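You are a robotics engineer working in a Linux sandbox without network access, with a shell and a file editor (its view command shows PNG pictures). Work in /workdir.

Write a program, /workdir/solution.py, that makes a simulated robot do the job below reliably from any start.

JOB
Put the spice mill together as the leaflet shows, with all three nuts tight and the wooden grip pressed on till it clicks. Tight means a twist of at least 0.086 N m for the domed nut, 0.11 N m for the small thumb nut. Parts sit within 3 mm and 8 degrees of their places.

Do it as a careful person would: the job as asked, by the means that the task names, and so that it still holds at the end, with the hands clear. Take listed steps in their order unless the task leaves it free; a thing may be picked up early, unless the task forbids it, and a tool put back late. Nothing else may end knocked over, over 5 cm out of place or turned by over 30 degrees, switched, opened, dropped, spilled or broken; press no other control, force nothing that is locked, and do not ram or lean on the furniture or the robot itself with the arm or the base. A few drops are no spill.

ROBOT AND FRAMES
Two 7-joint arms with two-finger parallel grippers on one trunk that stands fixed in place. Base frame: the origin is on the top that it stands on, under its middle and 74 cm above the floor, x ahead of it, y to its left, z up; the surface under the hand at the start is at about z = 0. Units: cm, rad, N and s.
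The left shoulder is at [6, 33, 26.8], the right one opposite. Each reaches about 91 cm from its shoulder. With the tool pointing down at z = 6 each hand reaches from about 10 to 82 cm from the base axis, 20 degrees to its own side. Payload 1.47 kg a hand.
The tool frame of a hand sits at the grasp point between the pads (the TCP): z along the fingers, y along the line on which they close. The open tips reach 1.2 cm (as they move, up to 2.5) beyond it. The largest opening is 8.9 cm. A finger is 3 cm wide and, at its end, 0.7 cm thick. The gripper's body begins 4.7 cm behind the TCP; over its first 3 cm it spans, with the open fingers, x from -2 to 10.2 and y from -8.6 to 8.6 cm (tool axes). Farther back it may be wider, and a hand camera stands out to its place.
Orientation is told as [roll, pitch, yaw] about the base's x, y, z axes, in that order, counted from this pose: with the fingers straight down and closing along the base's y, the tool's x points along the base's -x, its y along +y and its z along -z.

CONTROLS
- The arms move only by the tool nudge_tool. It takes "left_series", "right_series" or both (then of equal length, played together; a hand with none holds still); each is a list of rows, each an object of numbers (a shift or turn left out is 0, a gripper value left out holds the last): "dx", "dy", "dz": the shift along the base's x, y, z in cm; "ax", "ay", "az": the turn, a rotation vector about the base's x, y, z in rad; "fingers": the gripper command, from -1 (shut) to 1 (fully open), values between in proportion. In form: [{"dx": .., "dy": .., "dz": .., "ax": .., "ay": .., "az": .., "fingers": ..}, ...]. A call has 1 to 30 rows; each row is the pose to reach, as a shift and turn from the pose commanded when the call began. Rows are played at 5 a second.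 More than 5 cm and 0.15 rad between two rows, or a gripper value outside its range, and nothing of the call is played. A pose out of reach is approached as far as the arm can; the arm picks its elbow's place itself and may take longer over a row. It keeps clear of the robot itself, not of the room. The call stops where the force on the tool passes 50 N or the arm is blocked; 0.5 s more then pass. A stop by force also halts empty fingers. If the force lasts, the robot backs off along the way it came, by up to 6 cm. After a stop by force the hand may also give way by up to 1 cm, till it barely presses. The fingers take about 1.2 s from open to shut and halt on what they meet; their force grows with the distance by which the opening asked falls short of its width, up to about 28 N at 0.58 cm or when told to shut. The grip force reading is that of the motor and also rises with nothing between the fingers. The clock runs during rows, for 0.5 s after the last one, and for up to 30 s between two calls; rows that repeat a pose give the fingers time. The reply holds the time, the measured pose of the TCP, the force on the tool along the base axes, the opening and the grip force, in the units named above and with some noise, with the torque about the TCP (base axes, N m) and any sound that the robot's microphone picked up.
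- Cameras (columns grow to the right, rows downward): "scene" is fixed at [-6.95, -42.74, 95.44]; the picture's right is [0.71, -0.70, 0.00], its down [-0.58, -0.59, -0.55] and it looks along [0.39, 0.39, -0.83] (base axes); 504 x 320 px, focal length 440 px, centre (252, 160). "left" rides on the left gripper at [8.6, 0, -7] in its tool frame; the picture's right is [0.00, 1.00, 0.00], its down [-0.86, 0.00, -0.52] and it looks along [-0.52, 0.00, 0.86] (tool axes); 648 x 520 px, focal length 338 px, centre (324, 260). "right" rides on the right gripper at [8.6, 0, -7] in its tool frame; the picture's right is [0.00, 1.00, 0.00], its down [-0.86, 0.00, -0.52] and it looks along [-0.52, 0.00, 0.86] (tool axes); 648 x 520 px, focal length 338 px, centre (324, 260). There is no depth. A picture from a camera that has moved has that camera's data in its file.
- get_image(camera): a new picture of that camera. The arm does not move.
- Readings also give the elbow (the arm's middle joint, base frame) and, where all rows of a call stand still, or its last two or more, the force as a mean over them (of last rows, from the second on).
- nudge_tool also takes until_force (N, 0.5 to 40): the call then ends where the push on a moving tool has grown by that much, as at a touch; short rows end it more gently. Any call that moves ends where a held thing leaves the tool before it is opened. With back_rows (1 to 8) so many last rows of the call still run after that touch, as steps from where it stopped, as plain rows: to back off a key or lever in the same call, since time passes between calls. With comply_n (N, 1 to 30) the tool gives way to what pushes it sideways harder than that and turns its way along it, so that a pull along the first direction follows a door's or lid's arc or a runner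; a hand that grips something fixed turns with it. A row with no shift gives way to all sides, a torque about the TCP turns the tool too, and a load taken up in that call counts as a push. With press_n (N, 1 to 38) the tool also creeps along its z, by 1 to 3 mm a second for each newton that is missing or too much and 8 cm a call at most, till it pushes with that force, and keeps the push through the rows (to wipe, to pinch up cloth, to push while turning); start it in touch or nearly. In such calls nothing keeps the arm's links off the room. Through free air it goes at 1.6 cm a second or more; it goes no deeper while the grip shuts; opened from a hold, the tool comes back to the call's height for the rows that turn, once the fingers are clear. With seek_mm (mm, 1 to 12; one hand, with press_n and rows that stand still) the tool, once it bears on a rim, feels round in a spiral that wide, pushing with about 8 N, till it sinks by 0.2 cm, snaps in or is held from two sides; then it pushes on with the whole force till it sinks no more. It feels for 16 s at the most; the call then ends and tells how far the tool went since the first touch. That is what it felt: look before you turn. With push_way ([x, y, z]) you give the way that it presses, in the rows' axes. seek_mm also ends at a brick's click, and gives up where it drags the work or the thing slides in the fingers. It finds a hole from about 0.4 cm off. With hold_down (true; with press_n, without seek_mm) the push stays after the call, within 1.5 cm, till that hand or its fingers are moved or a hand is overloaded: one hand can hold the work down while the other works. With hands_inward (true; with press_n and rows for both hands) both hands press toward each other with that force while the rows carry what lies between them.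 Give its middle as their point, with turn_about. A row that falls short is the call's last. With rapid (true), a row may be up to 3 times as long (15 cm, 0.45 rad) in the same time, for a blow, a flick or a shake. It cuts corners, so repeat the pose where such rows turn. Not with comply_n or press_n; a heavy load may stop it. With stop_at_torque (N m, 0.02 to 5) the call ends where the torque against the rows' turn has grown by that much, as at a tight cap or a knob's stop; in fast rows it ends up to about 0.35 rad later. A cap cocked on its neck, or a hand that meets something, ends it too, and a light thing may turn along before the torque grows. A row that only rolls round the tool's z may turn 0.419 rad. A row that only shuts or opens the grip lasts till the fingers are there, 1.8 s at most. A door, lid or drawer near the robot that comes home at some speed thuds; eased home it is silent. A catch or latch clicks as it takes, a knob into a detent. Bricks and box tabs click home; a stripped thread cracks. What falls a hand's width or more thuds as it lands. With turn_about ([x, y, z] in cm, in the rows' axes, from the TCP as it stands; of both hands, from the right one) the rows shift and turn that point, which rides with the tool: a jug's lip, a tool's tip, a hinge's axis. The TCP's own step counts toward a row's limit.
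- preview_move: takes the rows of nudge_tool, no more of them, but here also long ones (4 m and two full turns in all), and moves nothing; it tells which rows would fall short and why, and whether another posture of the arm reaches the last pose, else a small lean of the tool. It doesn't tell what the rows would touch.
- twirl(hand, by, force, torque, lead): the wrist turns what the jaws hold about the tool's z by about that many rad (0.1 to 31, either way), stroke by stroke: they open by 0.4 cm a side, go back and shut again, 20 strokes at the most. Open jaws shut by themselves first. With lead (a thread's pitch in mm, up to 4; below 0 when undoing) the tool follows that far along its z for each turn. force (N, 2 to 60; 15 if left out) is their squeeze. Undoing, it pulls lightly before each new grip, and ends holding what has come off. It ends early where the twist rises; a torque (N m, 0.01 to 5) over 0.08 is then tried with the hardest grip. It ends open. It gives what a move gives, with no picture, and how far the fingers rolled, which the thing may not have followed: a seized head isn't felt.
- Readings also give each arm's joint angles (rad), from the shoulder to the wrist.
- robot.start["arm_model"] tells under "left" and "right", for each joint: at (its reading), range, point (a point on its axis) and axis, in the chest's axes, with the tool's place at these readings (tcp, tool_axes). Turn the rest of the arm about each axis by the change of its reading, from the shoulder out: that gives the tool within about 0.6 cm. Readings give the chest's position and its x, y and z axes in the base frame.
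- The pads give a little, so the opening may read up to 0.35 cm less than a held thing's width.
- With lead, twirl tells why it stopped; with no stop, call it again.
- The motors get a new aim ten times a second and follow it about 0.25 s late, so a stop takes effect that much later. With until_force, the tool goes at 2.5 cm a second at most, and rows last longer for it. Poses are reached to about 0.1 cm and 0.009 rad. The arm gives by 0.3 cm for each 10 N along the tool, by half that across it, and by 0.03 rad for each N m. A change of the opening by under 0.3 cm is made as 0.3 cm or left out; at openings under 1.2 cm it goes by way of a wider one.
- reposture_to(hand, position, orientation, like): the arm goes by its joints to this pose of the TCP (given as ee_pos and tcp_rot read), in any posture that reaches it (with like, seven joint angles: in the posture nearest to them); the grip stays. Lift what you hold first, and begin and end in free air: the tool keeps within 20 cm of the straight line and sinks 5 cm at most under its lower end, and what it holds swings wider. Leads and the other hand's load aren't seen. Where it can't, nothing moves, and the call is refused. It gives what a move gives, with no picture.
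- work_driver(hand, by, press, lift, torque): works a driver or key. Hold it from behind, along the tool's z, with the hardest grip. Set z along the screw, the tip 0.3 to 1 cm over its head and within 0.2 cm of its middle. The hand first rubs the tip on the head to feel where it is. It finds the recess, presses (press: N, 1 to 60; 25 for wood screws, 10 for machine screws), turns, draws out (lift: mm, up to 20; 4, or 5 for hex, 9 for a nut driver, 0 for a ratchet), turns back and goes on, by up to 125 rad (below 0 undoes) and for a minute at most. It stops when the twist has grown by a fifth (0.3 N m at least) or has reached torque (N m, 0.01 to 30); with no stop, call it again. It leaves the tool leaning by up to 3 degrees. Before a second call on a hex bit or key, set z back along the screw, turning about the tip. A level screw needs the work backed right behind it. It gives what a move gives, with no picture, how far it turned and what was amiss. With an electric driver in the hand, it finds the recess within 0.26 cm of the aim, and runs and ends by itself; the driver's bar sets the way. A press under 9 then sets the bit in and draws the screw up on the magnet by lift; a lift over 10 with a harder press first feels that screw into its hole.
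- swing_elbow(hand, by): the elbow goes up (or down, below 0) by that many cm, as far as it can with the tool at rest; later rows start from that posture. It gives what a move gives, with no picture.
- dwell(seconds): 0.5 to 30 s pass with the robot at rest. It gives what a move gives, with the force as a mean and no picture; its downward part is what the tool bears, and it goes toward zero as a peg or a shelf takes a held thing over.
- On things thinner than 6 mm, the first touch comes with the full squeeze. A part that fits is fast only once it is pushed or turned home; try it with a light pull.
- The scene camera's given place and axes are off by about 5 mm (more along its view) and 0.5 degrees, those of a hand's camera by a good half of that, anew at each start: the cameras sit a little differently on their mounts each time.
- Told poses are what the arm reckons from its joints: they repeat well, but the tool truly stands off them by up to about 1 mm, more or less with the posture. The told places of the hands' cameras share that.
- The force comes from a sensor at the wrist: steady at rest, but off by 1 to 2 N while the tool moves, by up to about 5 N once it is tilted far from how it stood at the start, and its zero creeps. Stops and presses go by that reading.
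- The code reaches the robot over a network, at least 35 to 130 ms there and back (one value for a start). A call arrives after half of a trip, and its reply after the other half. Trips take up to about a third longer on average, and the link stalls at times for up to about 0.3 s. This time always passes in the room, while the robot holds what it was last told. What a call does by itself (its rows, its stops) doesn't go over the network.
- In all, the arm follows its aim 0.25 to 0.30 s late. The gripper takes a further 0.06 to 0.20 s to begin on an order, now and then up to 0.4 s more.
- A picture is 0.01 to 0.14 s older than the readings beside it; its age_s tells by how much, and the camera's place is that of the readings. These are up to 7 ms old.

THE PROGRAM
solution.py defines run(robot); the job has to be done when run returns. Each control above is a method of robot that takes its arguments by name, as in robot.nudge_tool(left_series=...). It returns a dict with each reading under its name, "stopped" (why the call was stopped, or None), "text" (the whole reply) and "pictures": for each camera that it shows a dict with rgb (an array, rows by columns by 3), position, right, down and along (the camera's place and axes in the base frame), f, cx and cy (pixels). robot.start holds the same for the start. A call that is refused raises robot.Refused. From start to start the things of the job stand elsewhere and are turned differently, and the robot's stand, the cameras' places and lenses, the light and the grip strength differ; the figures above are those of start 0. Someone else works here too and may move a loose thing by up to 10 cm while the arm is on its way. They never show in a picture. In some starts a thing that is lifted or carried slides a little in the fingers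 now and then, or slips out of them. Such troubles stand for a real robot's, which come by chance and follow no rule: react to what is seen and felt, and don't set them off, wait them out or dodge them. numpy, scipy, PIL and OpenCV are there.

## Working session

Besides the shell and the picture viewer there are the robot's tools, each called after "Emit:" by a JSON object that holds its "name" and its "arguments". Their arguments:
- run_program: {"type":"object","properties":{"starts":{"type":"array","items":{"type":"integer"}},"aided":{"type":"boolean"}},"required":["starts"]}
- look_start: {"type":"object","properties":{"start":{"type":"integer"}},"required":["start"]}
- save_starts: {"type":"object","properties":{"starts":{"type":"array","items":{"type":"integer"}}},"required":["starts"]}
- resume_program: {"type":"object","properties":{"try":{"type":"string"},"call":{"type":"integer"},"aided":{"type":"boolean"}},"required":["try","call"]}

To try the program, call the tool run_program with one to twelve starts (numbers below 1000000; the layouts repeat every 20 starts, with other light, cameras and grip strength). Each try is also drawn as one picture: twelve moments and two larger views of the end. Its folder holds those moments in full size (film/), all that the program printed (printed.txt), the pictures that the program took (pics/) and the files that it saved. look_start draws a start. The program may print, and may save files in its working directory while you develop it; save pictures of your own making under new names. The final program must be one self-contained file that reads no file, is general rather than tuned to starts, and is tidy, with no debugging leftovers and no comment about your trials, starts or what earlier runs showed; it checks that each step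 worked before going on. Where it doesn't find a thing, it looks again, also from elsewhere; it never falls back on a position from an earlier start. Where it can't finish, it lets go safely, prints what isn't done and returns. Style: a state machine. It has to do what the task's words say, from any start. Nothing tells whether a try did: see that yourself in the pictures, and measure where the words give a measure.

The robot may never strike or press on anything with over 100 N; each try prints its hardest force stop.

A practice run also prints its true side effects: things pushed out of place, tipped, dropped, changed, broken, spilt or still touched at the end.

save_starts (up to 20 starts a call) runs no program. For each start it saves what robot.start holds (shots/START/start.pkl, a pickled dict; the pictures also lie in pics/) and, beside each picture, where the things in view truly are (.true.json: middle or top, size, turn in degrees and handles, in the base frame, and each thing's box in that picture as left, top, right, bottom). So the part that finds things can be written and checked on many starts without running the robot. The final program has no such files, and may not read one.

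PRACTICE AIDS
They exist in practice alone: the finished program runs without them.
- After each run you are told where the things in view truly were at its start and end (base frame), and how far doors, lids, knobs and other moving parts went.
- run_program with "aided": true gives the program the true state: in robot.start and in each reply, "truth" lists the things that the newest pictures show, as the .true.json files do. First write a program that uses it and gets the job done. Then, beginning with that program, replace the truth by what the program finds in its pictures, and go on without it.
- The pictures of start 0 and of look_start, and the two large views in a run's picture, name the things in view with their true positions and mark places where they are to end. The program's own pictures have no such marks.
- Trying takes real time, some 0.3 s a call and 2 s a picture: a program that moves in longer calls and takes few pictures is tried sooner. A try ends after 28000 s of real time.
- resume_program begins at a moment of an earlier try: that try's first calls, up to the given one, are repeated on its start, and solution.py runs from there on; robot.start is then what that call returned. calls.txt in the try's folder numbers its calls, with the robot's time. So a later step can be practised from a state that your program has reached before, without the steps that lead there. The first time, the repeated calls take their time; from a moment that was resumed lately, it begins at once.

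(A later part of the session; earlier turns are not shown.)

```bash
cd /workdir && cat src/20_parts.py src/80_plans.py
```

```text
# ---------------------------------------------------------------- the things of the job
# Each has its origin under its middle; the box's x points to its back.

BOARD_TOP, BOX_TOP, STUD_Y, PIN_X = 0.8, 7.2, 6.8, 8.55
SPINDLE_FOOT, CRANK_FOOT, SPINDLE_TOP = 4.9, 16, 18.2

SHAPES = {
    "box": Shape(
        [Block(both(6), both(8.2), (1.2, BOX_TOP)), Block((-6.4, 6.6), both(8.8), (0, 1.2)), tube(2.55, 3.2, BOX_TOP, 7.9)]
        + [Turned([(0, BOX_TOP), (0.9, BOX_TOP), (0.9, 8), (0.3, 8), (0.3, 9.5), (0, 9.5)], at=(0, y, 0)) for y in both(STUD_Y)],
        [Block(both(3.3), both(0.45), (BOX_TOP, 7.9)), Block((-6, 4), both(3), (1.2, 4.6)), tube(0, 0.65, 4.9, BOX_TOP)], gap=0.4),
    "drawer": Shape(
        [Block((-3.7, 5.5), both(2.8), (0, 3.2)),
         Turned([(0, 3.7), (0.35, 3.7), (0.35, 4.4), (0.8, 4.8), (0.8, 5.5), (0, 5.5)], at=(0, 0, 1.6), R=about_y(-np.pi / 2))],
        [Block((-3.25, 5.05), both(2.35), (0.53, 3.2))], gap=0.35, rounding=0.2),
    "spindle": Shape([tube(0, 0.6, 0, 11.25), Block(both(0.4), both(0.4), (11.25, 12.15)), tube(0, 0.3, 12.15, 13.3)]),
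    "cone": Shape([Turned([(0.62, 0), (1.55, 0), (1.55, 0.8), (1.1, 2), (0.62, 2)])]),
    "ring": Shape([tube(1.8, 2.4, 0, 2)] + [Block((s * 2.3, s * 3.1), both(0.28), (0, 0.65)) for s in both(1)], rounding=0.08),
    "hopper": Shape(
        [Turned([(2.52, 0), (2.9, 0), (2.9, 1.1), (3.9, 5), (3.55, 5), (2.52, 1.1)]), tube(0.69, 1.08, 3.2, 4)]
        + [Block(both(1.11), (s * 2.7, s * 7.9), (0, 0.4)) for s in both(1)]
        + [Block(both(0.25), (s * 0.9, s * 3.3), (3.5, 4)) for s in both(1)],
        [tube(0, 0.38, 0, 0.4, at=(0, y, 0)) for y in both(STUD_Y)], gap=0.35, rounding=0.12),
    "thumb nut": Shape([Turned([(0.3, 0), (0.65, 0), (0.65, 1.04), (1.08, 1.04), (1.08, 2), (0.3, 2)])], rounding=0.04),
    "cover": Shape([Turned([(0.69, 0), (3.45, 0), (3.45, 0.5), (3.9, 0.5), (3.9, 0.8), (1.18, 1.4), (1.18, 2.6), (0.69, 2.6)])], gap=0.35),
    "collar": Shape([tube(0.7, 1.3, 0, 1)], rounding=0.1),
    "crank": Shape(
        [Block(both(1.1), both(1.1), (0, 1)), Block((1.1, 9.5), both(0.8), (0, 0.52)), tube(0, 0.25, 0.52, 2.4, at=(PIN_X, 0, 0))],
        [Block(both(0.45), both(0.45), (0, 1))], rounding=0.1),
    "washer": Shape([tube(0.39, 1.12, 0, 0.3)], rounding=0.06),
    "domed nut": Shape([Turned([(0.3, 0), (1.28, 0), (1.28, 1.05), (1.15, 1.05), (1.05, 1.5), (0.75, 1.95), (0.3, 2.2),
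                                (0, 2.2), (0, 1.2), (0.3, 1.2)])], rounding=0.08),
    "grip": Shape([Turned([(0.27, 0), (0.8, 0), (1.28, 1.18), (1.28, 2.6), (0.98, 3.2), (0.39, 3.5), (0, 3.5), (0, 2), (0.27, 2)])]),
    "board": Shape([Block(both(14), both(11), (0, BOARD_TOP))], gap=0.6, rounding=0.05),
    "holder": Shape([tube(0.7, 1.54, 0, 3)]),
    "rails": Shape([Block(both(1.9), (s * 3.17, s * 3.83), (0, 0.85)) for s in both(1)]),
    "peg": Shape([tube(0, 0.8, -1, 0), tube(0, 0.28, 0, 0.7)]),
    "leaflet": Shape([Block((0, 0.3), both(21), (0, 32), R=about_y(0.6))], gap=1.0),
}

# What stands on each of the two boards, and the parts that are kept on it.
FITTINGS = [{"holder": (9, -7.2, BOARD_TOP)}, {"rails": (10, 2.5, BOARD_TOP), "peg": (-10, 7.5, 1.8)}]
KEPT_ON = {"spindle": "holder", "washer": "peg"}

# The small features that show how a nearly round part is turned, with the angle after which they repeat.
KEYS = {
    "spindle": (Shape([Block(both(0.4), both(0.4), (11.25, 12.15))], gap=0.12), np.pi / 2),
    "ring": (Shape([Block((s * 2.4, s * 3.1), both(0.28), (0, 0.65)) for s in both(1)], gap=0.12), np.pi),
}
KNOB = Shape(SHAPES["drawer"].solids[1:], gap=0.15)
ROUND = ("cone", "thumb nut", "cover", "collar", "washer", "domed nut", "grip")
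SAME_WAY_UP = ("collar", "washer")

# From the largest part to the least: the length of edge that it shows, then its lightness, redness and yellowness.
LOOKS = {
    "hopper": (38, (-1.7, -0.7), (0.35, 1.05), (-0.3, -0.1)),
    "drawer": (21, (-0.95, 0.1), (-0.15, 0.2), (-0.05, 0.35)),
    "cover": (13, (-0.5, 0.4), (-0.3, -0.1), (-0.38, -0.17)),
    "crank": (15, (-1.3, -0.3), (-0.4, 0), (-0.36, -0.15)),
    "spindle": (4.5, (-0.8, 0.4), (-0.4, -0.15), (-0.35, -0.1)),
    "washer": (3.5, (-0.5, 0.8), (-0.4, -0.1), (-0.4, -0.1)),
    "ring": (9, (-0.7, 0), (-0.4, -0.12), (-0.33, -0.1)),
    "cone": (5, (-0.8, 0.2), (-0.4, -0.12), (-0.36, -0.15)),
    "collar": (6, (-1.85, -0.5), (-0.3, 0.05), (-0.33, 0.03)),
    "domed nut": (5.5, (-1.1, -0.1), (-0.15, 0.2), (0.1, 0.8)),
    "thumb nut": (3.5, (-1.3, 0.5), (-0.25, 0.3), (-0.25, 0.8)),
    "grip": (2.5, (-0.45, 0.3), (-0.15, 0.1), (-0.05, 0.2)),
}
NAMES = {kind: ["left thumb nut", "right thumb nut"] if kind == "thumb nut" else [kind] for kind in LOOKS}
KIND = {name: kind for kind, names in NAMES.items() for name in names}


# ---------------------------------------------------------------- the leaflet's steps, and how to hold the parts for them

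@dataclass(frozen=True)
class Step:
    name: str
    seat: tuple  # the part's place on its base
    stages: tuple  # the heights over its seat at which it is lined up
    yaws: tuple = ()  # how it may be turned on its base; for a nut, how the hand may be turned
    wiggle: float = 0.0  # how far it is turned to and fro to find its seat
    drop: float = 0.0  # how far it may slide into its seat after it is let go
    proud: float = 0.0  # how far it stands over its seat until it is screwed or pressed on
    slack: float = 0.5  # how far short it may stop and yet be in
    gauge: tuple = ()  # where, from its seat, it can touch the box's top
    lean: float = 0.55  # how far the hand may lean
    sweep: float = 0.0  # the stroke with which a nut is screwed on
    torque: float = 0.0
    base: str = "box"


QUARTER = np.pi / 2
STEPS = [
    Step("drawer", (-2, 0, 1.2), (0,), yaws=(0,), gauge=(-8.3, 0, 0), lean=0.3),
    Step("spindle", (0, 0, SPINDLE_FOOT), (3.2,), yaws=tuple(circle(4)), slack=1.1, gauge=(-1.1, 1.1, 0), lean=0.8),
    Step("cone", (0, 0, BOX_TOP), (11.6,), drop=1.1, slack=1, lean=0.8),
    Step("ring", (0, 0, BOX_TOP), (11.6, 2.6), yaws=tuple(circle(2)), wiggle=0.2, slack=0.3, lean=0.8),
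    Step("hopper", (0, 0, 8), (7.7, 2.1), yaws=tuple(circle(2)), wiggle=0.07, lean=0),
    Step("left thumb nut", (0, STUD_Y, 8.5), (1.6,), yaws=(-QUARTER, QUARTER), proud=0.65, slack=1.3, lean=0, sweep=2.04, torque=0.16),
    Step("right thumb nut", (0, -STUD_Y, 8.5), (1.6,), yaws=(QUARTER, -QUARTER), proud=0.65, slack=1.3, lean=0, sweep=2.04, torque=0.16),
    Step("cover", (0, 0, 12.4), (6.4,), slack=1),
    Step("collar", (0, 0, 15), (3.8,), drop=0.3, lean=0.8),
    Step("crank", (0, 0, CRANK_FOOT), (2.8,), yaws=(-QUARTER,), wiggle=0.2, drop=0.2, lean=0.8),
    Step("washer", (0, 0, 17), (1.8,), drop=0.6, slack=0.3),
    Step("domed nut", (0, 0, 17.3), (1.5,), yaws=(1.3, 1.3 + QUARTER), proud=0.7, slack=1.35, lean=0, sweep=2.04, torque=0.15),
    Step("grip", (PIN_X, 0, 0.4), (2.6,), proud=0.2, slack=1, lean=1.1, base="crank"),
]
# Where the drawer is, from its seat: before the box, with its end on the plinth, just inside, and when it is let go.
DRAWER_OUT, DRAWER_ON_PLINTH, DRAWER_ENTERED, DRAWER_LET_GO = np.array([(-10.5, 0, 0.5), (-9.7, 0, 0.03), (-8.3, 0, 0.05), (-3.7, 0, 0.1)])
EASY = 1.6  # a plan that costs less than this is good enough

# How a part may be tipped when it is put down.
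UPRIGHT, LYING, UPSIDE_DOWN = (0,), (QUARTER, -QUARTER), (np.pi,)
ANYHOW = UPRIGHT + LYING + UPSIDE_DOWN


@dataclass(frozen=True)
class Band:
    """A strip at which a part can be pinched, from so many sides."""
    width: float
    bottom: float
    top: float
    sides: tuple = tuple(circle(24))
    x: float = 0.0
    cost: float = 0.0


ACROSS = (0, np.pi)
BANDS = {
    "drawer": [Band(5.6, 1.0, 2.8, ACROSS, -2.4), Band(5.6, 1.0, 2.8, ACROSS, 1), Band(5.6, 1.0, 2.8, ACROSS, 3.8, 0.5)],
    "spindle": [Band(1.2, 7.8, 9.8), Band(1.2, 5.5, 7.5, cost=0.5)],
    "cone": [Band(3.1, 0, 0.8)],
    "ring": [Band(4.8, 0.8, 2)],
    "hopper": [Band(7.8, 4.25, 5)],
    "thumb nut": [Band(2.16, 1.1, 2), Band(1.3, 0, 0.95, cost=0.3)],
    "cover": [Band(2.36, 1.55, 2.6)],
    "collar": [Band(2.6, 0, 1)],
    "crank": [Band(2.2, 0, 1, ACROSS), Band(2.2, 0.55, 1, (QUARTER, -QUARTER), cost=0.8)]
             + [Band(1.6, 0, 0.52, ACROSS, x, 1.5) for x in (3, 4.7, 6.4)] + [Band(0.5, 1, 2.4, tuple(circle(8)), PIN_X, 3)],
    "washer": [Band(2.25, -0.2, 0.3)],
    "domed nut": [Band(2.56, 0, 1.05)],
    "grip": [Band(2.56, 1.18, 2.6)],
}


@dataclass(frozen=True)
class Pinch:
    """The band's middle lies `aside` from the pads' middle and `depth` behind the tips."""
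    band: Band
    lean: float
    aside: float
    depth: float
    cost: float

    def pose(self, spin, thing):
        R = thing.R @ tool_axes(spin, self.lean)
        middle = thing.at([self.band.x, 0, (self.band.bottom + self.band.top) / 2])
        return middle - R @ [self.aside, 0, tip_reach(self.band.width) - self.depth], R


@lru_cache(None)
def pinches(band, lean):
    """The places on the pads for a band at this lean, the surest first."""
    length, found = band.top - band.bottom, []
    line = np.outer(np.linspace(-0.5, 0.5, 21) * length, tool_axes(0, lean)[2])
    for aside, depth in product((0, *both(0.4), *both(0.7), *both(1)), (-0.25, -0.15, -0.05, 0.05, 0.15, 0.25, 0.4, 0.6, 0.9, 1.3)):
        bite = length * np.mean((np.abs(aside + line[:, 0]) < 1.4) & (depth - line[:, 2] > 0.15 * abs(np.sin(lean))))
        if bite >= min(0.27, 0.7 * length):
            cost = band.cost + 1.3 * max(1 - bite / min(length, 0.9), 0) + 0.25 * abs(aside) + 0.1 * abs(depth - 0.6)
            found.append(Pinch(band, lean, aside, depth, cost))
    return sorted(found, key=lambda pinch: pinch.cost)


@lru_cache(None)
def suits(kind, pinch, spin):
    """Whether the gripper touches the part at the band alone."""
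    part, width = Thing(SHAPES[kind], np.eye(3), np.zeros(3)), pinch.band.width
    p, R = pinch.pose(spin, part)
    P = part.dots(1500)
    return (Blocks(finger_blocks(width + 0.12), R, p).distance(P).min() > 0
            and Blocks(finger_blocks(width + 1), R, p).distance(P).min() > 0.12
            and Blocks(palm_blocks(width), R, p).distance(P).min() > 0.5)


def way_out(R):
    """The most upward direction in which open fingers can leave a part."""
    return unit(UP - R[2, 1] * R[:, 1])


@dataclass
class Goal:
    cost: float
    thing: Thing  # a seat is given in its base's frame
    q: np.ndarray
    drop: float = 0.0


@dataclass
class Plan:
    cost: float
    hand: Hand
    pinch: Pinch
    spin: float
    opening: float
    q: np.ndarray
    goal: Goal
    to_seat: bool
    troubles: int = 0
    misses: int = 0
    eyes: tuple = ()  # from where the other hand has watched


class Planner:
    """Chooses the hand and the grasp that take a part to its seat, or else to a place from where it can be taken there."""

    def __init__(self, rig, step, failed):
        self.rig, self.bench, self.step, self.kind, self.failed = rig, rig.bench, step, KIND[step.name], failed
        self.ground, self.shape = self.bench.ground(step.name), SHAPES[self.kind]
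        self.postures, self.goals, self.prospects = {}, {}, {}
        self.spots = {hand: self.free_spots(hand) for hand in rig.hands}

    def plan(self):
        part = self.bench.things[self.step.name]
        direct, usual = self.search(part), LYING if self.kind == "grip" else UPRIGHT
        if direct:
            plans = [direct, direct.cost > 2.5 and self.search(part, usual)]
            return min(filter(None, plans), key=lambda plan: plan.cost + 0.6 * (not plan.to_seat))
        ways = (usual, LYING, UPSIDE_DOWN, ANYHOW) if self.kind in ROUND or tilt(part.R) > 1 else (usual,)
        return next(filter(None, (self.search(part, tips) for tips in ways)), None)

    def prospect(self, thing):
        """What it would cost to take the part on from this place on the table."""
        key = *np.round(thing.middle), *np.round(thing.R[:, 2] if self.kind in ROUND else thing.R.ravel(), 1)
        if key not in self.prospects:
            if tilt(thing.R) > 2:
                plan = self.search(thing, LYING, np.inf)
            else:
                plan = self.search(thing, (), EASY) or tilt(thing.R) > 1 and self.search(thing, UPRIGHT, 2 * EASY)
            self.prospects[key] = plan.cost / (2 - plan.to_seat) if plan else np.inf
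        return self.prospects[key]

    def posture(self, hand, p, R, sweep=0.0):
        key = hand.side, sweep, *np.round(p / 4), *np.round(R, 2).ravel()
        if key not in self.postures:
            q = hand.reach(p, R, self.ground, hand.other.blocks(hand.other.home_q), sweep)
            can_lift = q is not None and hand.chain.inverse(np.array([*p[:2], max(p[2], 35)]), R, q) is not None
            self.postures[key] = q if can_lift else None
        return self.postures[key]

    def room(self, p, R, width):
        """How much room the fingers have to their sides at a grasp, or 0."""
        fingers = np.r_[finger_dots(width), finger_dots(min(width + 0.7, WIDEST))] @ R.T + p
        if fingers[:, 2].min() < 0.05 or self.ground.gap(fingers, 0.2) < 0.05 or self.ground.gap(palm_dots(width + 1) @ R.T + p, 0.9) < 0.6:
            return 0
        fingers = np.vstack([fingers + way_out(R) * rise for rise in (0, 1.5, 3.5)])
        return max((room for room in (0.2, 0.5, 0.9) if self.ground.gap(fingers, room) >= 0.05), default=0)

    def search(self, part, tips=(), enough=0.0):
        """The best plan that takes the part to its seat, or with tips to the table, where it is put down in one of these ways."""
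        if self.step.sweep and not tips and tilt(part.R) > 0.01:
            return None
        turns, best = [], None
        for band in BANDS[self.kind]:
            for spin, lean in product(band.sides, np.arange(-16, 17) * np.pi / 16):
                R = part.R @ tool_axes(spin, lean)
                wanted = any(np.cos(tip + lean) > 0.45 for tip in tips) if tips else abs(lean) <= self.step.lean
                if wanted and R[2, 2] < -0.45 and abs(R[2, 1]) < 0.7:
                    retried = sum(distance(p, part.middle) < 3 and angle_between(R, old) < 0.35 for p, old, _ in self.failed)
                    turns.append((1.5 * (1 + R[2, 2]) + 0.8 * abs(R[2, 1]) + 0.15 * abs(lean) + retried, band, spin, lean))
        for turn_cost, band, spin, lean in sorted(turns, key=lambda entry: entry[0]):
            hands = list(self.rig.hands)
            for pinch in pinches(band, lean):
                cost, bound = turn_cost + pinch.cost, best.cost - 0.4 * best.goal.cost if best else np.inf
                if not hands or cost > bound - 0.1 or best and best.cost < enough:
                    break
                if not suits(self.kind, pinch, 0 if self.kind in ROUND else spin):
                    continue
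                p, R = pinch.pose(spin, part)
                room = self.room(p, R, band.width)
                for hand in list(hands) if room else ():
                    q = self.posture(hand, p, R)
                    if q is None:
                        hands.remove(hand)
                        continue
                    total = cost + {0.2: 1.0, 0.5: 0.3, 0.9: 0}[room] + hand.strain(p, q) + 0.3 * sum(old is hand for *_, old in self.failed)
                    goal = total < bound and (self.table_goal(hand, pinch, spin, tips) if tips else self.seat_goal(hand, pinch, spin))
                    if goal and (not best or total + goal.cost < best.cost):
                        opening = min(band.width + 0.7 + 1.5 * (room - 0.2), WIDEST)
                        best = Plan(total + goal.cost, hand, pinch, spin, opening, q, goal, not tips)
                    if goal and room == 0.9 and goal.drop < 0.1:
                        hands.remove(hand)
        return best

    def lift_needed(self, p, R, width):
        """By how much the gripper, holding or opened, would cut into what stands there."""
        opened = min(width + 0.6, WIDEST)
        fingers = np.r_[finger_dots(width), finger_dots(opened)] @ R.T + p
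        return max(0.04 - self.ground.gap(fingers, 0.2), 0.2 - self.ground.gap(palm_dots(opened) @ R.T + p, 0.5), 0)

    def seat_goal(self, hand, pinch, spin):
        step, base = self.step, self.bench.things[self.step.base]
        if pinch.band.width < 1 or step.sweep and (pinch.aside or pinch.band.cost) or step.name == "domed nut" and hand.side != "left":
            return None
        seat = step.seat + DRAWER_LET_GO * (step.name == "drawer")
        to_stage = UP * step.stages[0] / 2 + base.R @ (DRAWER_OUT - DRAWER_LET_GO) * (step.name == "drawer")
        ways, options = step.yaws or circle(12), []
        for rank, way in enumerate(ways):
            thing = Thing(self.shape, about_z(way + step.sweep / 2 - spin * (self.kind in ROUND)), seat)
            key = hand.side, pinch, way, spin * (self.kind not in ROUND)
            if key not in self.goals:
                p, R = pinch.pose(spin, thing.placed(base.R, base.t))
                drop = 0 if step.sweep else self.lift_needed(p, R, pinch.band.width)
                q = self.posture(hand, p + to_stage, R, step.sweep) if drop <= step.drop else None
                self.goals[key] = drop, q
            drop, q = self.goals[key]
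            if q is not None:
                options.append(Goal(0.5 * drop + hand.chain.strain(q) + 1.5 * rank * bool(step.sweep), thing, q, drop))
        return min(options, key=lambda goal: goal.cost, default=None)

    def free_spots(self, hand):
        """Free places on the table or on a board, the most roomy and handy first."""
        P = np.stack(np.meshgrid(np.arange(17, 48), np.arange(-38, 39) + round(self.bench.middle[1]), [0.0]), -1).reshape(-1, 3)
        P = P[np.linalg.norm(P[:, :2] - hand.other.chain.points[0][:2], axis=1) > 29]
        least, most = round(min(self.shape.hi[:2]) + 1), round(self.shape.radius + 1)
        for board in self.bench.boards:
            P[(np.abs(board.own(P)[:, :2]) < board.shape.hi[:2] - least).all(1), 2] = BOARD_TOP
        cost = 0.05 * np.linalg.norm(P - [26, 4 * hand.sign, 0], axis=1) + 99 * (self.ground.height(P, least) > P[:, 2] + 0.1)
        for room, height in ((0, 0.1), (2, 0.1), (4, 1), (8, 5)):
            cost += self.ground.height(P, most + room) > P[:, 2] + height
        for place, *_ in self.failed:
            cost += 2 * (np.linalg.norm(P - place, axis=1) < 6)
        spots = []
        for _ in range(10):
            spots += [P[cost.argmin()]] * bool(cost.min() < 99)
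            cost[np.linalg.norm(P - P[cost.argmin()], axis=1) < 8] = 99
        return spots

    def rests_freely(self, thing, level):
        P = thing.dots(150)
        return self.ground.height(P, 0.9).max() < level + 0.1 and self.ground.height(P, 0.2).min() > level - 0.1

    def table_goal(self, hand, pinch, spin, tips):
        tried = []
        for (rank, spot), tip in product(enumerate(self.spots[hand]), tips):
            if np.cos(tip + pinch.lean) < 0.45:
                continue
            options, most = [], 0.05 if self.kind == "thumb nut" and tip == 0 else 0.7
            for way in circle(8):
                key = hand.side, pinch, rank, tip, way, spin * (self.kind not in ROUND)
                if key not in self.goals:
                    thing = resting(self.shape, about_z(way) @ about_y(tip) @ about_z(-spin), 0).moved(spot)
                    p, R = pinch.pose(spin, thing)
                    drop = self.lift_needed(p, R, pinch.band.width)
                    q = self.posture(hand, p, R) if drop <= most and self.rests_freely(thing, spot[2]) else None
                    self.goals[key] = None if q is None else (hand.strain(p, q) + 1.2 * drop, thing.t, q, drop)
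                if self.goals[key]:
                    cost, t, q, drop = self.goals[key]
                    thing = Thing(self.shape, about_z(way) @ about_y(tip) @ about_z(-spin), t)
                    options.append(Goal(cost + 0.2 * rank + 0.3 * abs(tip + pinch.lean), thing, q, drop))
            for goal in sorted(options, key=lambda goal: goal.cost):
                prospect = 0 if tips is ANYHOW else self.prospect(goal.thing)
                goal.cost += 0.6 * prospect
                if prospect < EASY:
                    return goal
                tried += [goal] * bool(prospect < np.inf)
        return min(tried, key=lambda goal: goal.cost, default=None)
```

```bash
cd /workdir && bash dev/lg.sh 031_start47 170 | tail -90; cat dev/lg.sh dev/seg.sh
```

```text
[91 210s] PUSH_HOME drawer  => NEXT_PART cpu 0.2 drawer at [33.27  2.66  2.81] tilt 0 yaw -0 | err [-0.03 -0.04  0.01] tilt 0 yaw 0
[100 228s] NEXT_PART drawer  => FIND cpu 0.0
[100 228s] FIND spindle  => CHOOSE cpu 0.8 spindle at [41.43 19.37  7.48] tilt 1 yaw 4 | err [-0.07  0.07  0.08] tilt 0 yaw 0
[106 239s] CHOOSE spindle  => GRASP cpu 0.1 left seat True cost 0.0 x 0.0 lean 0.00 aside 0 depth 0.6 open 2.9 drop 0.00
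[106 239s] GRASP spindle  => CARRY cpu 0.1 spindle at [41.43 19.37 10.95] tilt 1 yaw 3 | err [-0.07  0.07  3.55] tilt 0 yaw 0
[114 258s] CARRY spindle  => GAUGE cpu 1.1 spindle at [35.24  2.69 18.23] tilt 0 yaw 163 | err [-0.06  0.09  0.13] tilt 1 yaw 177
[122 271s] GAUGE spindle  => LINE_UP cpu 0.0 spindle at [34.15  3.86 15.94] tilt 0 yaw 180 | err [-1.15  1.26 -2.16] tilt 1 yaw 177
[126 284s] LINE_UP spindle  => INSERT cpu 1.9 spindle at [35.19  2.74 14.75] tilt 0 yaw 180 | err [-0.01 -0.06  0.05] tilt 1 yaw 186
[137 293s] INSERT spindle  => RELEASE cpu 0.0 spindle at [35.1   2.79 11.67] tilt 0 yaw 180 | err [-0.1  -0.01 -3.03] tilt 1 yaw 186
[138 299s] RELEASE spindle  => CHECK cpu 0.0 spindle at [35.1   2.79 11.67] tilt 0 yaw 180 | err [-0.1  -0.01 -3.03] tilt 1 yaw 186
[142 305s] CHECK spindle  => NEXT_PART cpu 0.3 spindle at [35.1   2.78 11.56] tilt 0 yaw 179 | err [-0.1   0.08  0.06] tilt 0 yaw 190
[146 310s] NEXT_PART spindle  => FIND cpu 0.0
[146 310s] FIND cone  => CHOOSE cpu 1.1 cone at [41.36 26.49  1.8 ] tilt 0 yaw -151 | err [-0.14 -0.01 -0.  ] tilt 0 yaw 0
[153 320s] CHOOSE cone  => GRASP cpu 3.7 left seat True cost 1.9 x 0.0 lean -0.59 aside 1 depth 0.05 open 4.8 drop 0.62
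[153 320s] GRASP cone  => CARRY cpu 0.1 cone at [41.29 26.73  5.32] tilt 0 yaw -151 | err [-0.21  0.23  3.52] tilt 0 yaw 0
[162 343s] CARRY cone  => TROUBLE the cone slipped out cpu 0.0 cone at [41.24 26.69 15.12] tilt 0 yaw -151 | err [-0.26  0.19 13.32] tilt 0 yaw 0
[163 345s] RECOVER cone  => FIND cpu 0.0 cone at [41.24 26.69 15.12] tilt 0 yaw -151 | err [-0.26  0.19 13.32] tilt 0 yaw 0
[165 349s] FIND cone  => CHOOSE cpu 1.0 cone at [41.25 26.59  1.8 ] tilt 0 yaw -22 | err [-0.15  0.09 -0.  ] tilt 0 yaw -1
[170 355s] CHOOSE cone  => GRASP cpu 3.4 left seat True cost 2.2 x 0.0 lean -0.59 aside 1 depth 0.05 open 4.8 drop 0.62
[170 355s] GRASP cone  => TROUBLE the cone slipped out cpu 0.1 cone at [41.28 26.28  4.1 ] tilt 0 yaw -22 | err [-0.12 -0.22  2.3 ] tilt 0 yaw -1
[178 376s] RECOVER cone  => FIND cpu 0.0 cone at [41.28 26.28  4.1 ] tilt 0 yaw -22 | err [-0.12 -0.22  2.3 ] tilt 0 yaw -1
[180 380s] FIND cone  => CHOOSE cpu 0.9 cone at [41.18 26.28  1.8 ] tilt 0 yaw 36 | err [-0.22  0.08 -0.  ] tilt 0 yaw -6
[187 389s] CHOOSE cone  => GRASP cpu 19.7 left seat True cost 2.5 x 0.0 lean -0.59 aside 1 depth 0.05 open 4.8 drop 0.62
[187 389s] GRASP cone  => CARRY cpu 0.1 cone at [41.29 26.22  5.29] tilt 0 yaw 36 | err [-0.11  0.02  3.49] tilt 0 yaw -6
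[194 425s] CARRY cone  => LINE_UP cpu 2.2 cone at [35.08  2.92 22.88] tilt 6 yaw -106 | err [-0.02  0.12  0.08] tilt 0 yaw 212
[200 435s] LINE_UP cone  => INSERT cpu 0.8 cone at [35.05  2.82 19.82] tilt 0 yaw -106 | err [-0.15  0.12  0.12] tilt 0 yaw 213
[208 443s] INSERT cone  => RELEASE cpu 0.0 cone at [35.14  2.78  8.88] tilt 0 yaw -106 | err [ -0.06   0.08 -10.82] tilt 0 yaw 213
[211 460s] RELEASE cone  => CHECK cpu 0.0 cone at [35.14  2.78  8.88] tilt 0 yaw -106 | err [ -0.06   0.08 -10.82] tilt 0 yaw 213
[215 466s] CHECK cone  => NEXT_PART cpu 0.3 cone at [35.11  2.76  8.22] tilt 0 yaw -106 | err [-0.19  0.06  0.02] tilt 0 yaw 214
[218 469s] NEXT_PART cone  => FIND cpu 0.0
[218 469s] FIND ring  => CHOOSE cpu 0.9 ring at [41.37 33.53  1.8 ] tilt 0 yaw -1 | err [-0.13  0.03 -0.  ] tilt 0 yaw 0
[227 482s] CHOOSE ring  => GRASP cpu 12.9 left seat True cost 0.9 x 0.0 lean -0.59 aside 0.7 depth 0.25 open 6.5 drop 0.00
[227 482s] GRASP ring  => CARRY cpu 0.1 ring at [41.3  33.59  5.28] tilt 0 yaw -1 | err [-0.2   0.09  3.48] tilt 0 yaw 0
[236 514s] CARRY ring  => LINE_UP cpu 2.3 ring at [35.35  2.64 22.9 ] tilt 0 yaw 4 | err [-0.05  0.04  0.1 ] tilt 0 yaw 0
[243 525s] LINE_UP ring  => INSERT cpu 2.4 ring at [35.45  2.56 19.83] tilt 0 yaw -1 | err [-0.15  0.06  0.13] tilt 0 yaw -4
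[254 537s] INSERT ring  => LINE_UP cpu 0.0 ring at [35.09  2.73 10.81] tilt 0 yaw -1 | err [-0.51  0.23 -8.89] tilt 0 yaw -4
[257 551s] LINE_UP ring  => INSERT cpu 2.2 ring at [35.12  2.8  10.82] tilt 0 yaw -1 | err [-0.28  0.4   0.12] tilt 0 yaw -8
[268 560s] INSERT ring  => RELEASE cpu 0.0 ring at [35.08  2.87  8.46] tilt 0 yaw -1 | err [-0.32  0.47 -2.24] tilt 0 yaw -8
[273 573s] RELEASE ring  => CHECK cpu 0.0 ring at [35.08  2.87  8.46] tilt 0 yaw -1 | err [-0.32  0.47 -2.24] tilt 0 yaw -8
[277 579s] CHECK ring  => NEXT_PART cpu 0.4 ring at [35.13  2.73  8.22] tilt 0 yaw -1 | err [-0.07  0.03  0.02] tilt 0 yaw 1
[281 584s] NEXT_PART ring  => FIND cpu 0.0
[281 584s] FIND hopper  => CHOOSE cpu 2.1 hopper at [27.87 31.99  3.3 ] tilt 0 yaw 90 | err [-0.13 -0.01 -0.  ] tilt 0 yaw 90
[288 595s] CHOOSE hopper  => GRASP cpu 1.8 left seat True cost 1.1 x 0.0 lean 0.00 aside 0 depth 0.4 open 8.9 drop 0.00
[288 595s] GRASP hopper  => CARRY cpu 0.1 hopper at [27.82 31.93  6.76] tilt 0 yaw 90 | err [-0.18 -0.07  3.46] tilt 0 yaw 90
[295 613s] CARRY hopper  => LINE_UP cpu 2.0 hopper at [35.24  2.86 22.99] tilt 0 yaw -2 | err [-0.06 -0.04  0.19] tilt 1 yaw -2
[302 624s] LINE_UP hopper  => INSERT cpu 1.1 hopper at [35.21  2.68 18.28] tilt 0 yaw -1 | err [-0.19 -0.02  0.28] tilt 1 yaw -1
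[307 632s] INSERT hopper  => LINE_UP cpu 0.0 hopper at [35.14  2.74 12.67] tilt 0 yaw -1 | err [-0.26  0.04 -5.33] tilt 1 yaw -1
[309 641s] LINE_UP hopper  => INSERT cpu 1.2 hopper at [34.99  2.76 12.68] tilt 0 yaw -1 | err [-0.21 -0.04  0.28] tilt 1 yaw -1
[314 646s] INSERT hopper  => RELEASE cpu 0.0 hopper at [35.11  2.64 10.7 ] tilt 0 yaw -1 | err [-0.09 -0.16 -1.7 ] tilt 1 yaw -1
[315 650s] RELEASE hopper  => CHECK cpu 0.0 hopper at [35.11  2.64 10.7 ] tilt 0 yaw -1 | err [-0.09 -0.16 -1.7 ] tilt 1 yaw -1
[319 656s] CHECK hopper  => NEXT_PART cpu 0.5 hopper at [35.14  2.72 10.52] tilt 0 yaw -1 | err [-0.06  0.02  0.02] tilt 0 yaw -1
[322 659s] NEXT_PART hopper  => FIND cpu 0.0
[322 659s] FIND left thumb nut  => CHOOSE cpu 0.9 left thumb nut at [ 26.71 -38.79   1.  ] tilt 0 yaw -38 | err [ 0.01 -0.09 -0.  ] tilt 0 yaw 11
[330 669s] CHOOSE left thumb nut  => GRASP cpu 0.9 right seat True cost 1.2 x 0.0 lean 0.00 aside 0 depth 0.6 open 3.9 drop 0.00
[330 669s] GRASP left thumb nut  => CARRY cpu 0.1 left thumb nut at [ 26.7  -38.73   4.53] tilt 0 yaw -38 | err [-0.   -0.03  3.53] tilt 0 yaw 11
[337 685s] CARRY left thumb nut  => LINE_UP cpu 1.0 left thumb nut at [35.43  9.34 21.28] tilt 0 yaw -17 | err [ 0.03 -0.06 -0.02] tilt 0 yaw 32
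[343 696s] LINE_UP left thumb nut  => INSERT cpu 0.4 left thumb nut at [35.32  9.48 11.13] tilt 0 yaw -17 | err [ 0.02 -0.02  0.03] tilt 0 yaw 32
[348 706s] INSERT left thumb nut  => START_THREAD cpu 0.0 left thumb nut at [35.34  9.48 10.01] tilt 0 yaw -17 | err [ 0.04 -0.02 -1.09] tilt 0 yaw 32
[349 708s] START_THREAD left thumb nut  => SCREW cpu 0.0 left thumb nut at [35.28  9.49  9.98] tilt 0 yaw -134 | err [-0.02 -0.01 -1.12] tilt 0 yaw 32
[356 720s] SCREW left thumb nut  => CHECK cpu 0.1 left thumb nut at [35.3   9.48  9.52] tilt 0 yaw -18 | err [ 0.   -0.02 -1.58] tilt 0 yaw 32
[402 829s] CHECK left thumb nut  => NEXT_PART cpu 1.2 left thumb nut at [35.19  9.48  9.52] tilt 0 yaw -17 | err [-0.01 -0.02  0.02] tilt 0 yaw 21
[409 840s] NEXT_PART left thumb nut  => FIND cpu 0.0
[409 840s] FIND right thumb nut  => CHOOSE cpu 2.2 right thumb nut at [ 11.78 -23.14   1.  ] tilt 0 yaw 56 | err [ 0.08 -0.04 -0.  ] tilt 0 yaw -51
[416 851s] CHOOSE right thumb nut  => GRASP cpu 3.9 right seat False cost 1.5 x 0.0 lean -0.59 aside 0 depth 0.6 open 3.9 drop 0.00
[416 851s] GRASP right thumb nut  => SET_DOWN cpu 0.1 right thumb nut at [ 11.79 -23.09   4.46] tilt 0 yaw 56 | err [0.09 0.01 3.46] tilt 0 yaw -51
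[423 869s] SET_DOWN right thumb nut  => FIND cpu 0.0 right thumb nut at [19. -7.  1.] tilt 0 yaw 90 | err [ 7.3 16.1  0. ] tilt 0 yaw -51
[427 880s] FIND right thumb nut  => CHOOSE cpu 0.7 right thumb nut at [19.05 -7.13  1.  ] tilt 0 yaw -7 | err [ 0.05 -0.03 -0.  ] tilt 0 yaw -16
[432 886s] CHOOSE right thumb nut  => GRASP cpu 0.2 left seat True cost 0.3 x 0.0 lean 0.00 aside 0 depth 0.6 open 3.9 drop 0.00
[432 886s] GRASP right thumb nut  => CARRY cpu 0.2 right thumb nut at [19.01 -6.97  4.57] tilt 0 yaw -7 | err [0.01 0.13 3.57] tilt 0 yaw -16
[444 914s] CARRY right thumb nut  => LINE_UP cpu 1.4 right thumb nut at [34.79 -4.06 21.34] tilt 0 yaw 119 | err [-0.31  0.14 -0.06] tilt 1 yaw 106
[451 927s] LINE_UP right thumb nut  => INSERT cpu 0.4 right thumb nut at [35.02 -4.11 11.09] tilt 0 yaw 118 | err [-0.28 -0.01 -0.01] tilt 1 yaw 105
[456 937s] INSERT right thumb nut  => START_THREAD cpu 0.0 right thumb nut at [34.93 -4.08 10.35] tilt 0 yaw 118 | err [-0.37  0.02 -0.75] tilt 1 yaw 105
[457 939s] START_THREAD right thumb nut  => SCREW cpu 0.1 right thumb nut at [35.35 -3.99  9.87] tilt 0 yaw 1 | err [ 0.05  0.11 -1.23] tilt 1 yaw 105
[464 951s] SCREW right thumb nut  => CHECK cpu 0.5 right thumb nut at [34.97 -4.06  9.52] tilt 0 yaw 118 | err [-0.33  0.04 -1.58] tilt 1 yaw 105
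[587 1195s] CHECK right thumb nut  => SCREW cpu 1.3 right thumb nut at [35.06 -3.94  9.52] tilt 0 yaw 118 | err [-0.14  0.16  0.02] tilt 0 yaw 34
[592 1205s] SCREW right thumb nut  => TROUBLE the fingers did not get round the right thumb nut cpu 0.0 right thumb nut at [35.06 -3.94  9.52] tilt 0 yaw 118 | err [-0.14
[597 1214s] RECOVER right thumb nut  => CHECK cpu 0.0 right thumb nut at [35.06 -3.94  9.52] tilt 0 yaw 118 | err [-0.14  0.16  0.02] tilt 0 yaw 34
[599 1218s] CHECK right thumb nut  => SCREW cpu 1.0 right thumb nut at [35.08 -4.04  9.52] tilt 0 yaw 118 | err [-0.12  0.06  0.02] tilt 0 yaw 34
[604 1225s] SCREW right thumb nut  => TROUBLE the fingers did not get round the right thumb nut cpu 0.0 right thumb nut at [35.08 -4.04  9.52] tilt 0 yaw 118 | err [-0.12
[609 1233s] RECOVER right thumb nut  => CHECK cpu 0.0 right thumb nut at [35.08 -4.04  9.52] tilt 0 yaw 118 | err [-0.12  0.06  0.02] tilt 0 yaw 34
[611 1237s] CHECK right thumb nut  => SCREW cpu 1.0 right thumb nut at [35.06 -4.    9.52] tilt 0 yaw 118 | err [-0.14  0.1   0.02] tilt 0 yaw 34
[616 1244s] SCREW right thumb nut  => TROUBLE the fingers did not get round the right thumb nut cpu 0.1 right thumb nut at [35.06 -4.    9.52] tilt 0 yaw 118 | err [-0.14
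[621 1252s] RECOVER right thumb nut  => CHECK cpu 0.0 right thumb nut at [35.06 -4.    9.52] tilt 0 yaw 118 | err [-0.14  0.1   0.02] tilt 0 yaw 34
[623 1256s] CHECK right thumb nut  => SCREW cpu 1.0 right thumb nut at [35.08 -4.02  9.52] tilt 0 yaw 118 | err [-0.12  0.08  0.02] tilt 0 yaw 34
[628 1263s] SCREW right thumb nut  => TROUBLE the fingers did not get round the right thumb nut cpu 0.0 right thumb nut at [35.08 -4.02  9.52] tilt 0 yaw 118 | err [-0.12
[633 1270s] RECOVER right thumb nut  => CHECK cpu 0.0 right thumb nut at [35.08 -4.02  9.52] tilt 0 yaw 118 | err [-0.12  0.08  0.02] tilt 0 yaw 34
[635 1274s] CHECK right thumb nut  => SCREW cpu 1.1 right thumb nut at [35.06 -4.    9.52] tilt 0 yaw 118 | err [-0.14  0.1   0.02] tilt 0 yaw 34
[640 1282s] SCREW right thumb nut  => TROUBLE the fingers did not get round the right thumb nut cpu 0.0 right thumb nut at [35.06 -4.    9.52] tilt 0 yaw 118 | err [-0.14
[645 1290s] RECOVER right thumb nut  => CHECK cpu 0.0 right thumb nut at [35.06 -4.    9.52] tilt 0 yaw 118 | err [-0.14  0.1   0.02] tilt 0 yaw 34
[647 1294s] CHECK right thumb nut  => SCREW cpu 0.9 right thumb nut at [35.06 -4.01  9.52] tilt 0 yaw 118 | err [-0.14  0.09  0.02] tilt 0 yaw 34
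grep -v '^    [0-9]' /workdir/runs/$1/log.txt | awk '/^\[/{printf "%s",$0;next}{print}' | grep -v '^     [a-z]' | cut -c1-${2:-190}
# seg.sh folder from to [width]
awk -v a=$2 -v b=$3 '{n=-1} /^    [0-9]/{n=$1} /^\[/{n=substr($1,2)} n>=0{cur=n+0} cur>=a&&cur<=b{print}' /workdir/runs/$1/log.txt | sed 's/stopped in row/row/; s/ (\(left\|right\) hand): the force on the tool change/ F/; s/until_force/uf/; s/stop_at_torque/sat/; s/^    //' | grep -v ' pic ' | cut -c1-${4:-150}
```

```bash
cd /workdir && bash dev/seg.sh 031_start47 457 530 175
```

```text
457 l 12 uf=3 p 35.23,-4.19,12.72 r 0.00,-0.01,2.58 w 2.13 F -0.5,-0.1,0.2 Tz 0.000 STOP row 7 Fd 
  => START_THREAD cpu 0.0 right thumb nut at [34.93 -4.08 10.35] tilt 0 yaw 118 | err [-0.37  0.02 -0.75] tilt 1 yaw 105
[457 939s] START_THREAD right thumb nut
458 r reposture_to  p 19.96,-55.04,31.98 r -0.01,0.00,2.15 w 0.00 F 0.3,-0.3,-0.5 Tz -0.010
459 l 6 press_n=4.3 p 35.17,-4.23,12.40 r 0.00,-0.01,1.91 w 2.13 F -0.3,2.3,0.2 Tz 0.000
460 l 6 press_n=4.3 p 35.13,-4.21,12.27 r -0.00,-0.00,1.23 w 2.13 F 1.5,3.7,4.0 Tz 0.020
461 l 6 press_n=4.3 p 35.10,-4.19,12.24 r -0.01,-0.01,0.55 w 2.13 F 3.7,-0.1,3.2 Tz 0.020
462 l 3  p 35.10,-4.18,12.24 r -0.01,-0.01,0.55 w 2.13 F 4.7,-1.5,1.2 Tz 0.010
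463 l 3  p 34.89,-4.17,12.23 r -0.01,-0.00,0.54 w 2.13 F 2.3,-2.2,-1.6 Tz -0.010
464 l 3  p 34.85,-4.17,12.23 r -0.00,-0.00,0.54 w 2.13 F 2.8,-3.0,-3.5 Tz -0.010
  => SCREW cpu 0.1 right thumb nut at [35.35 -3.99  9.87] tilt 0 yaw 1 | err [ 0.05  0.11 -1.23] tilt 1 yaw 105
[464 951s] SCREW right thumb nut
465 l 2  p 34.85,-4.17,12.22 r -0.00,-0.00,0.54 w 2.83 F -0.3,-0.2,0.4 Tz 0.010
466 l 3  p 35.10,-4.04,12.39 r -0.00,-0.00,0.54 w 2.81 F -2.5,-2.9,-0.4 Tz 0.080
467 l 9  p 35.10,-4.19,12.52 r 0.01,0.00,2.59 w 2.16 F -2.7,-7.1,0.7 Tz 0.010
468 l 6 sat=0.1 p 35.01,-4.13,12.46 r 0.00,0.00,0.54 w 2.13 F -4.2,-4.3,1.6 Tz 0.010
469 l 9  p 35.16,-4.03,12.41 r 0.01,0.00,2.59 w 2.13 F -1.5,-2.4,0.4 Tz 0.000
470 l 6 sat=0.1 p 35.17,-4.04,12.38 r 0.00,0.01,0.55 w 2.13 F -2.9,-2.3,1.0 Tz 0.000
471 l 9  p 35.08,-4.01,12.35 r 0.00,-0.00,2.58 w 2.16 F -2.2,-2.1,0.6 Tz 0.000
472 l 6 sat=0.1 p 35.21,-3.99,12.36 r -0.01,-0.00,0.55 w 2.16 F 0.3,-4.4,0.7 Tz 0.010
473 l 9  p 35.23,-4.05,12.33 r 0.01,0.00,2.59 w 2.16 F -2.0,-2.0,0.6 Tz 0.010
474 l 6 sat=0.1 p 35.13,-4.09,12.29 r 0.01,0.00,0.54 w 2.16 F -4.6,-1.0,2.0 Tz 0.010
475 l 9  p 35.15,-4.05,12.34 r 0.00,-0.00,2.59 w 2.16 F -1.9,-3.3,0.5 Tz 0.000
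476 l 6 sat=0.1 p 35.18,-4.04,12.31 r -0.00,0.00,0.55 w 2.16 F -1.9,-2.7,0.7 Tz 0.020
477 l 9  p 35.18,-4.06,12.31 r 0.00,-0.01,2.58 w 2.21 F -1.6,-2.7,0.9 Tz 0.000
478 l 6 sat=0.1 p 35.16,-4.04,12.30 r -0.01,-0.00,0.54 w 2.21 F -1.0,-4.8,0.6 Tz 0.030
479 l 9  p 35.23,-4.06,12.25 r 0.01,-0.00,2.59 w 2.21 F -1.7,-2.7,0.4 Tz -0.010
480 l 6 sat=0.1 p 35.12,-4.08,12.22 r 0.00,0.00,0.54 w 2.21 F -3.9,-2.9,0.8 Tz 0.010
481 l 9  p 35.22,-4.07,12.21 r 0.00,-0.00,2.59 w 2.21 F -1.7,-2.4,0.4 Tz 0.010
482 l 6 sat=0.1 p 35.15,-4.06,12.19 r 0.00,-0.00,0.55 w 2.21 F -2.1,-2.1,0.5 Tz 0.010
483 l 9  p 35.20,-4.05,12.22 r -0.00,-0.00,2.58 w 2.21 F -1.4,-2.7,0.4 Tz -0.010
484 l 6 sat=0.1 p 35.16,-4.04,12.20 r -0.00,0.00,0.55 w 2.21 F -2.1,-2.3,0.6 Tz 0.020
485 l 9  p 35.20,-4.03,12.19 r 0.01,-0.00,2.58 w 2.16 F -1.8,-2.8,0.5 Tz -0.020
486 l 6 sat=0.1 p 35.19,-4.00,12.16 r -0.00,0.00,0.54 w 2.16 F -1.5,-2.5,0.5 Tz 0.010
487 l 9  p 35.24,-4.06,12.12 r 0.01,-0.01,2.59 w 2.13 F -1.3,-3.4,0.7 Tz 0.000
488 l 6 sat=0.1 p 35.13,-4.08,12.07 r 0.00,0.00,0.55 w 2.13 F -3.4,-3.5,0.6 Tz 0.000
489 l 9  p 35.20,-4.06,12.09 r 0.00,-0.01,2.58 w 2.16 F -1.7,-2.6,0.4 Tz -0.010
490 l 6 sat=0.1 p 35.15,-4.04,12.08 r 0.00,0.00,0.54 w 2.16 F -1.5,-2.5,0.5 Tz 0.020
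491 l 9  p 35.21,-4.07,12.07 r 0.00,-0.01,2.59 w 2.16 F -1.6,-2.7,0.4 Tz 0.020
492 l 6 sat=0.1 p 35.13,-4.06,12.04 r 0.00,-0.00,0.54 w 2.16 F -2.9,-3.6,0.6 Tz 0.020
493 l 9  p 35.21,-4.07,12.06 r 0.00,-0.00,2.59 w 2.16 F -1.8,-3.0,0.7 Tz 0.010
494 l 6 sat=0.1 p 35.11,-4.08,12.08 r -0.00,0.00,0.55 w 2.16 F -3.2,-3.1,0.3 Tz 0.010
495 l 9  p 35.24,-4.08,11.97 r 0.00,-0.01,2.58 w 2.21 F -1.6,-2.2,0.5 Tz 0.010
496 l 6 sat=0.1 p 35.11,-4.08,11.96 r 0.00,-0.00,0.55 w 2.16 F -3.0,-4.0,0.7 Tz 0.020
497 l 9  p 35.22,-4.06,11.98 r 0.00,-0.01,2.59 w 2.21 F -1.1,-2.7,0.4 Tz 0.010
498 l 6 sat=0.1 p 35.12,-4.05,11.95 r 0.00,-0.00,0.54 w 2.21 F -1.8,-2.9,0.8 Tz 0.020
499 l 9  p 35.22,-4.05,11.96 r 0.01,-0.00,2.58 w 2.21 F -1.1,-2.4,0.4 Tz 0.000
500 l 6 sat=0.1 p 35.11,-4.07,11.95 r 0.00,0.00,0.54 w 2.21 F -4.6,-1.5,1.4 Tz 0.010
501 l 9  p 35.16,-4.04,11.95 r 0.00,-0.01,2.59 w 2.21 F -1.1,-2.2,0.4 Tz 0.000
502 l 6 sat=0.1 p 35.16,-4.02,11.92 r -0.00,0.00,0.55 w 2.21 F -1.8,-2.8,0.7 Tz 0.010
503 l 9  p 35.16,-4.02,11.95 r 0.01,-0.01,2.58 w 2.21 F -1.2,-2.3,0.6 Tz 0.000
504 l 6 sat=0.1 p 35.17,-3.96,11.93 r 0.00,-0.00,1.85 w 2.13 F -0.9,-0.4,0.6 Tz -0.080 STOP row 4 (left hand): the torque grew by the amount 
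505 l 4  p 35.18,-3.97,11.93 r 0.00,-0.01,1.79 w 2.13 F 0.1,-0.2,0.6 Tz 0.100
506 l 4  p 35.18,-3.97,11.93 r 0.00,-0.01,1.74 w 2.13 F -0.1,-0.3,0.5 Tz 0.150
507 l 4  p 35.18,-3.98,11.93 r 0.00,-0.01,1.67 w 2.16 F 0.4,-0.9,0.4 Tz 0.110
508 l 6  p 35.20,-4.07,11.89 r -0.00,0.00,2.58 w 2.21 F -1.5,-2.3,0.6 Tz 0.000
509 l 6 sat=0.1 p 35.19,-4.07,11.89 r 0.00,0.00,2.58 w 2.21 F -1.1,0.0,0.7 Tz -0.020 STOP row 2 (left hand): the torque grew by the amount 
510 l 4  p 35.21,-4.08,11.88 r 0.00,0.00,2.52 w 2.21 F -0.1,-0.4,0.7 Tz 0.150
511 l 4  p 35.22,-4.09,11.88 r 0.00,0.00,2.46 w 2.21 F -0.1,-0.3,0.6 Tz 0.130
512 l 4  p 35.21,-4.10,11.88 r 0.00,0.00,2.40 w 2.21 F -0.2,-0.2,0.4 Tz 0.100
513 l 4  p 35.23,-4.09,11.87 r 0.00,0.01,2.58 w 2.21 F -1.4,-2.3,0.5 Tz 0.060
514 l 6 sat=0.1 p 35.19,-4.07,11.87 r -0.00,0.00,2.56 w 2.21 F -1.2,-0.3,1.0 Tz -0.040 STOP row 2 (left hand): the torque grew by the amount 
515 l 4  p 35.22,-4.09,11.87 r 0.00,0.00,2.50 w 2.16 F 0.0,-1.1,0.5 Tz 0.040
516 l 4  p 35.22,-4.10,11.87 r 0.00,0.00,2.44 w 2.16 F -0.7,-0.6,0.7 Tz -0.020
517 l 4  p 35.22,-4.08,11.86 r 0.00,0.00,2.58 w 2.21 F -1.9,-2.5,0.5 Tz -0.040
518 l 6 sat=0.1 p 35.18,-4.04,11.82 r 0.00,0.00,2.36 w 2.13 F -0.7,-0.7,0.4 Tz -0.070 STOP row 3 (left hand): the torque grew by the amount 
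519 l 4  p 35.18,-4.04,11.82 r 0.00,0.00,2.30 w 2.13 F -0.7,-0.4,0.4 Tz 0.070
520 l 4  p 35.17,-4.05,11.81 r 0.00,0.01,2.24 w 2.13 F -0.2,-0.3,0.4 Tz 0.100
521 l 4  p 35.25,-4.07,11.91 r 0.01,-0.00,2.58 w 2.21 F -1.2,-2.4,0.4 Tz 0.070
522 l 6 sat=0.1 p 35.20,-4.04,11.92 r 0.01,-0.00,2.52 w 2.16 F -2.1,-0.2,1.4 Tz -0.070 STOP row 2 (left hand): the torque grew by the amount 
523 l 4  p 35.23,-4.07,11.92 r 0.01,-0.00,2.46 w 2.13 F -0.5,-1.1,0.4 Tz 0.030
524 l 4  p 35.22,-4.07,11.92 r 0.01,-0.00,2.40 w 2.13 F -0.4,-0.2,0.7 Tz 0.110
525 l 4  p 35.22,-4.06,11.89 r 0.00,0.00,2.58 w 2.21 F -1.6,-2.5,0.6 Tz -0.090
526 l 6 sat=0.1 p 35.21,-4.07,11.87 r 0.01,0.00,2.36 w 2.13 F -1.7,-0.1,0.8 Tz -0.010 STOP row 2 (left hand): the torque grew by the amount 
527 l 4  p 35.21,-4.08,11.86 r 0.01,0.00,2.30 w 2.13 F -0.5,-0.4,0.3 Tz 0.150
528 l 4  p 35.20,-4.08,11.86 r 0.00,0.00,2.25 w 2.13 F -0.7,-0.6,0.8 Tz 0.200
529 l 4  p 35.20,-4.07,11.83 r 0.00,0.00,2.19 w 2.13 F -0.6,-0.5,0.8 Tz 0.130
530 l 4  p 35.20,-4.06,11.82 r 0.00,0.01,2.13 w 2.16 F -0.3,-0.7,0.7 Tz 0.190
```

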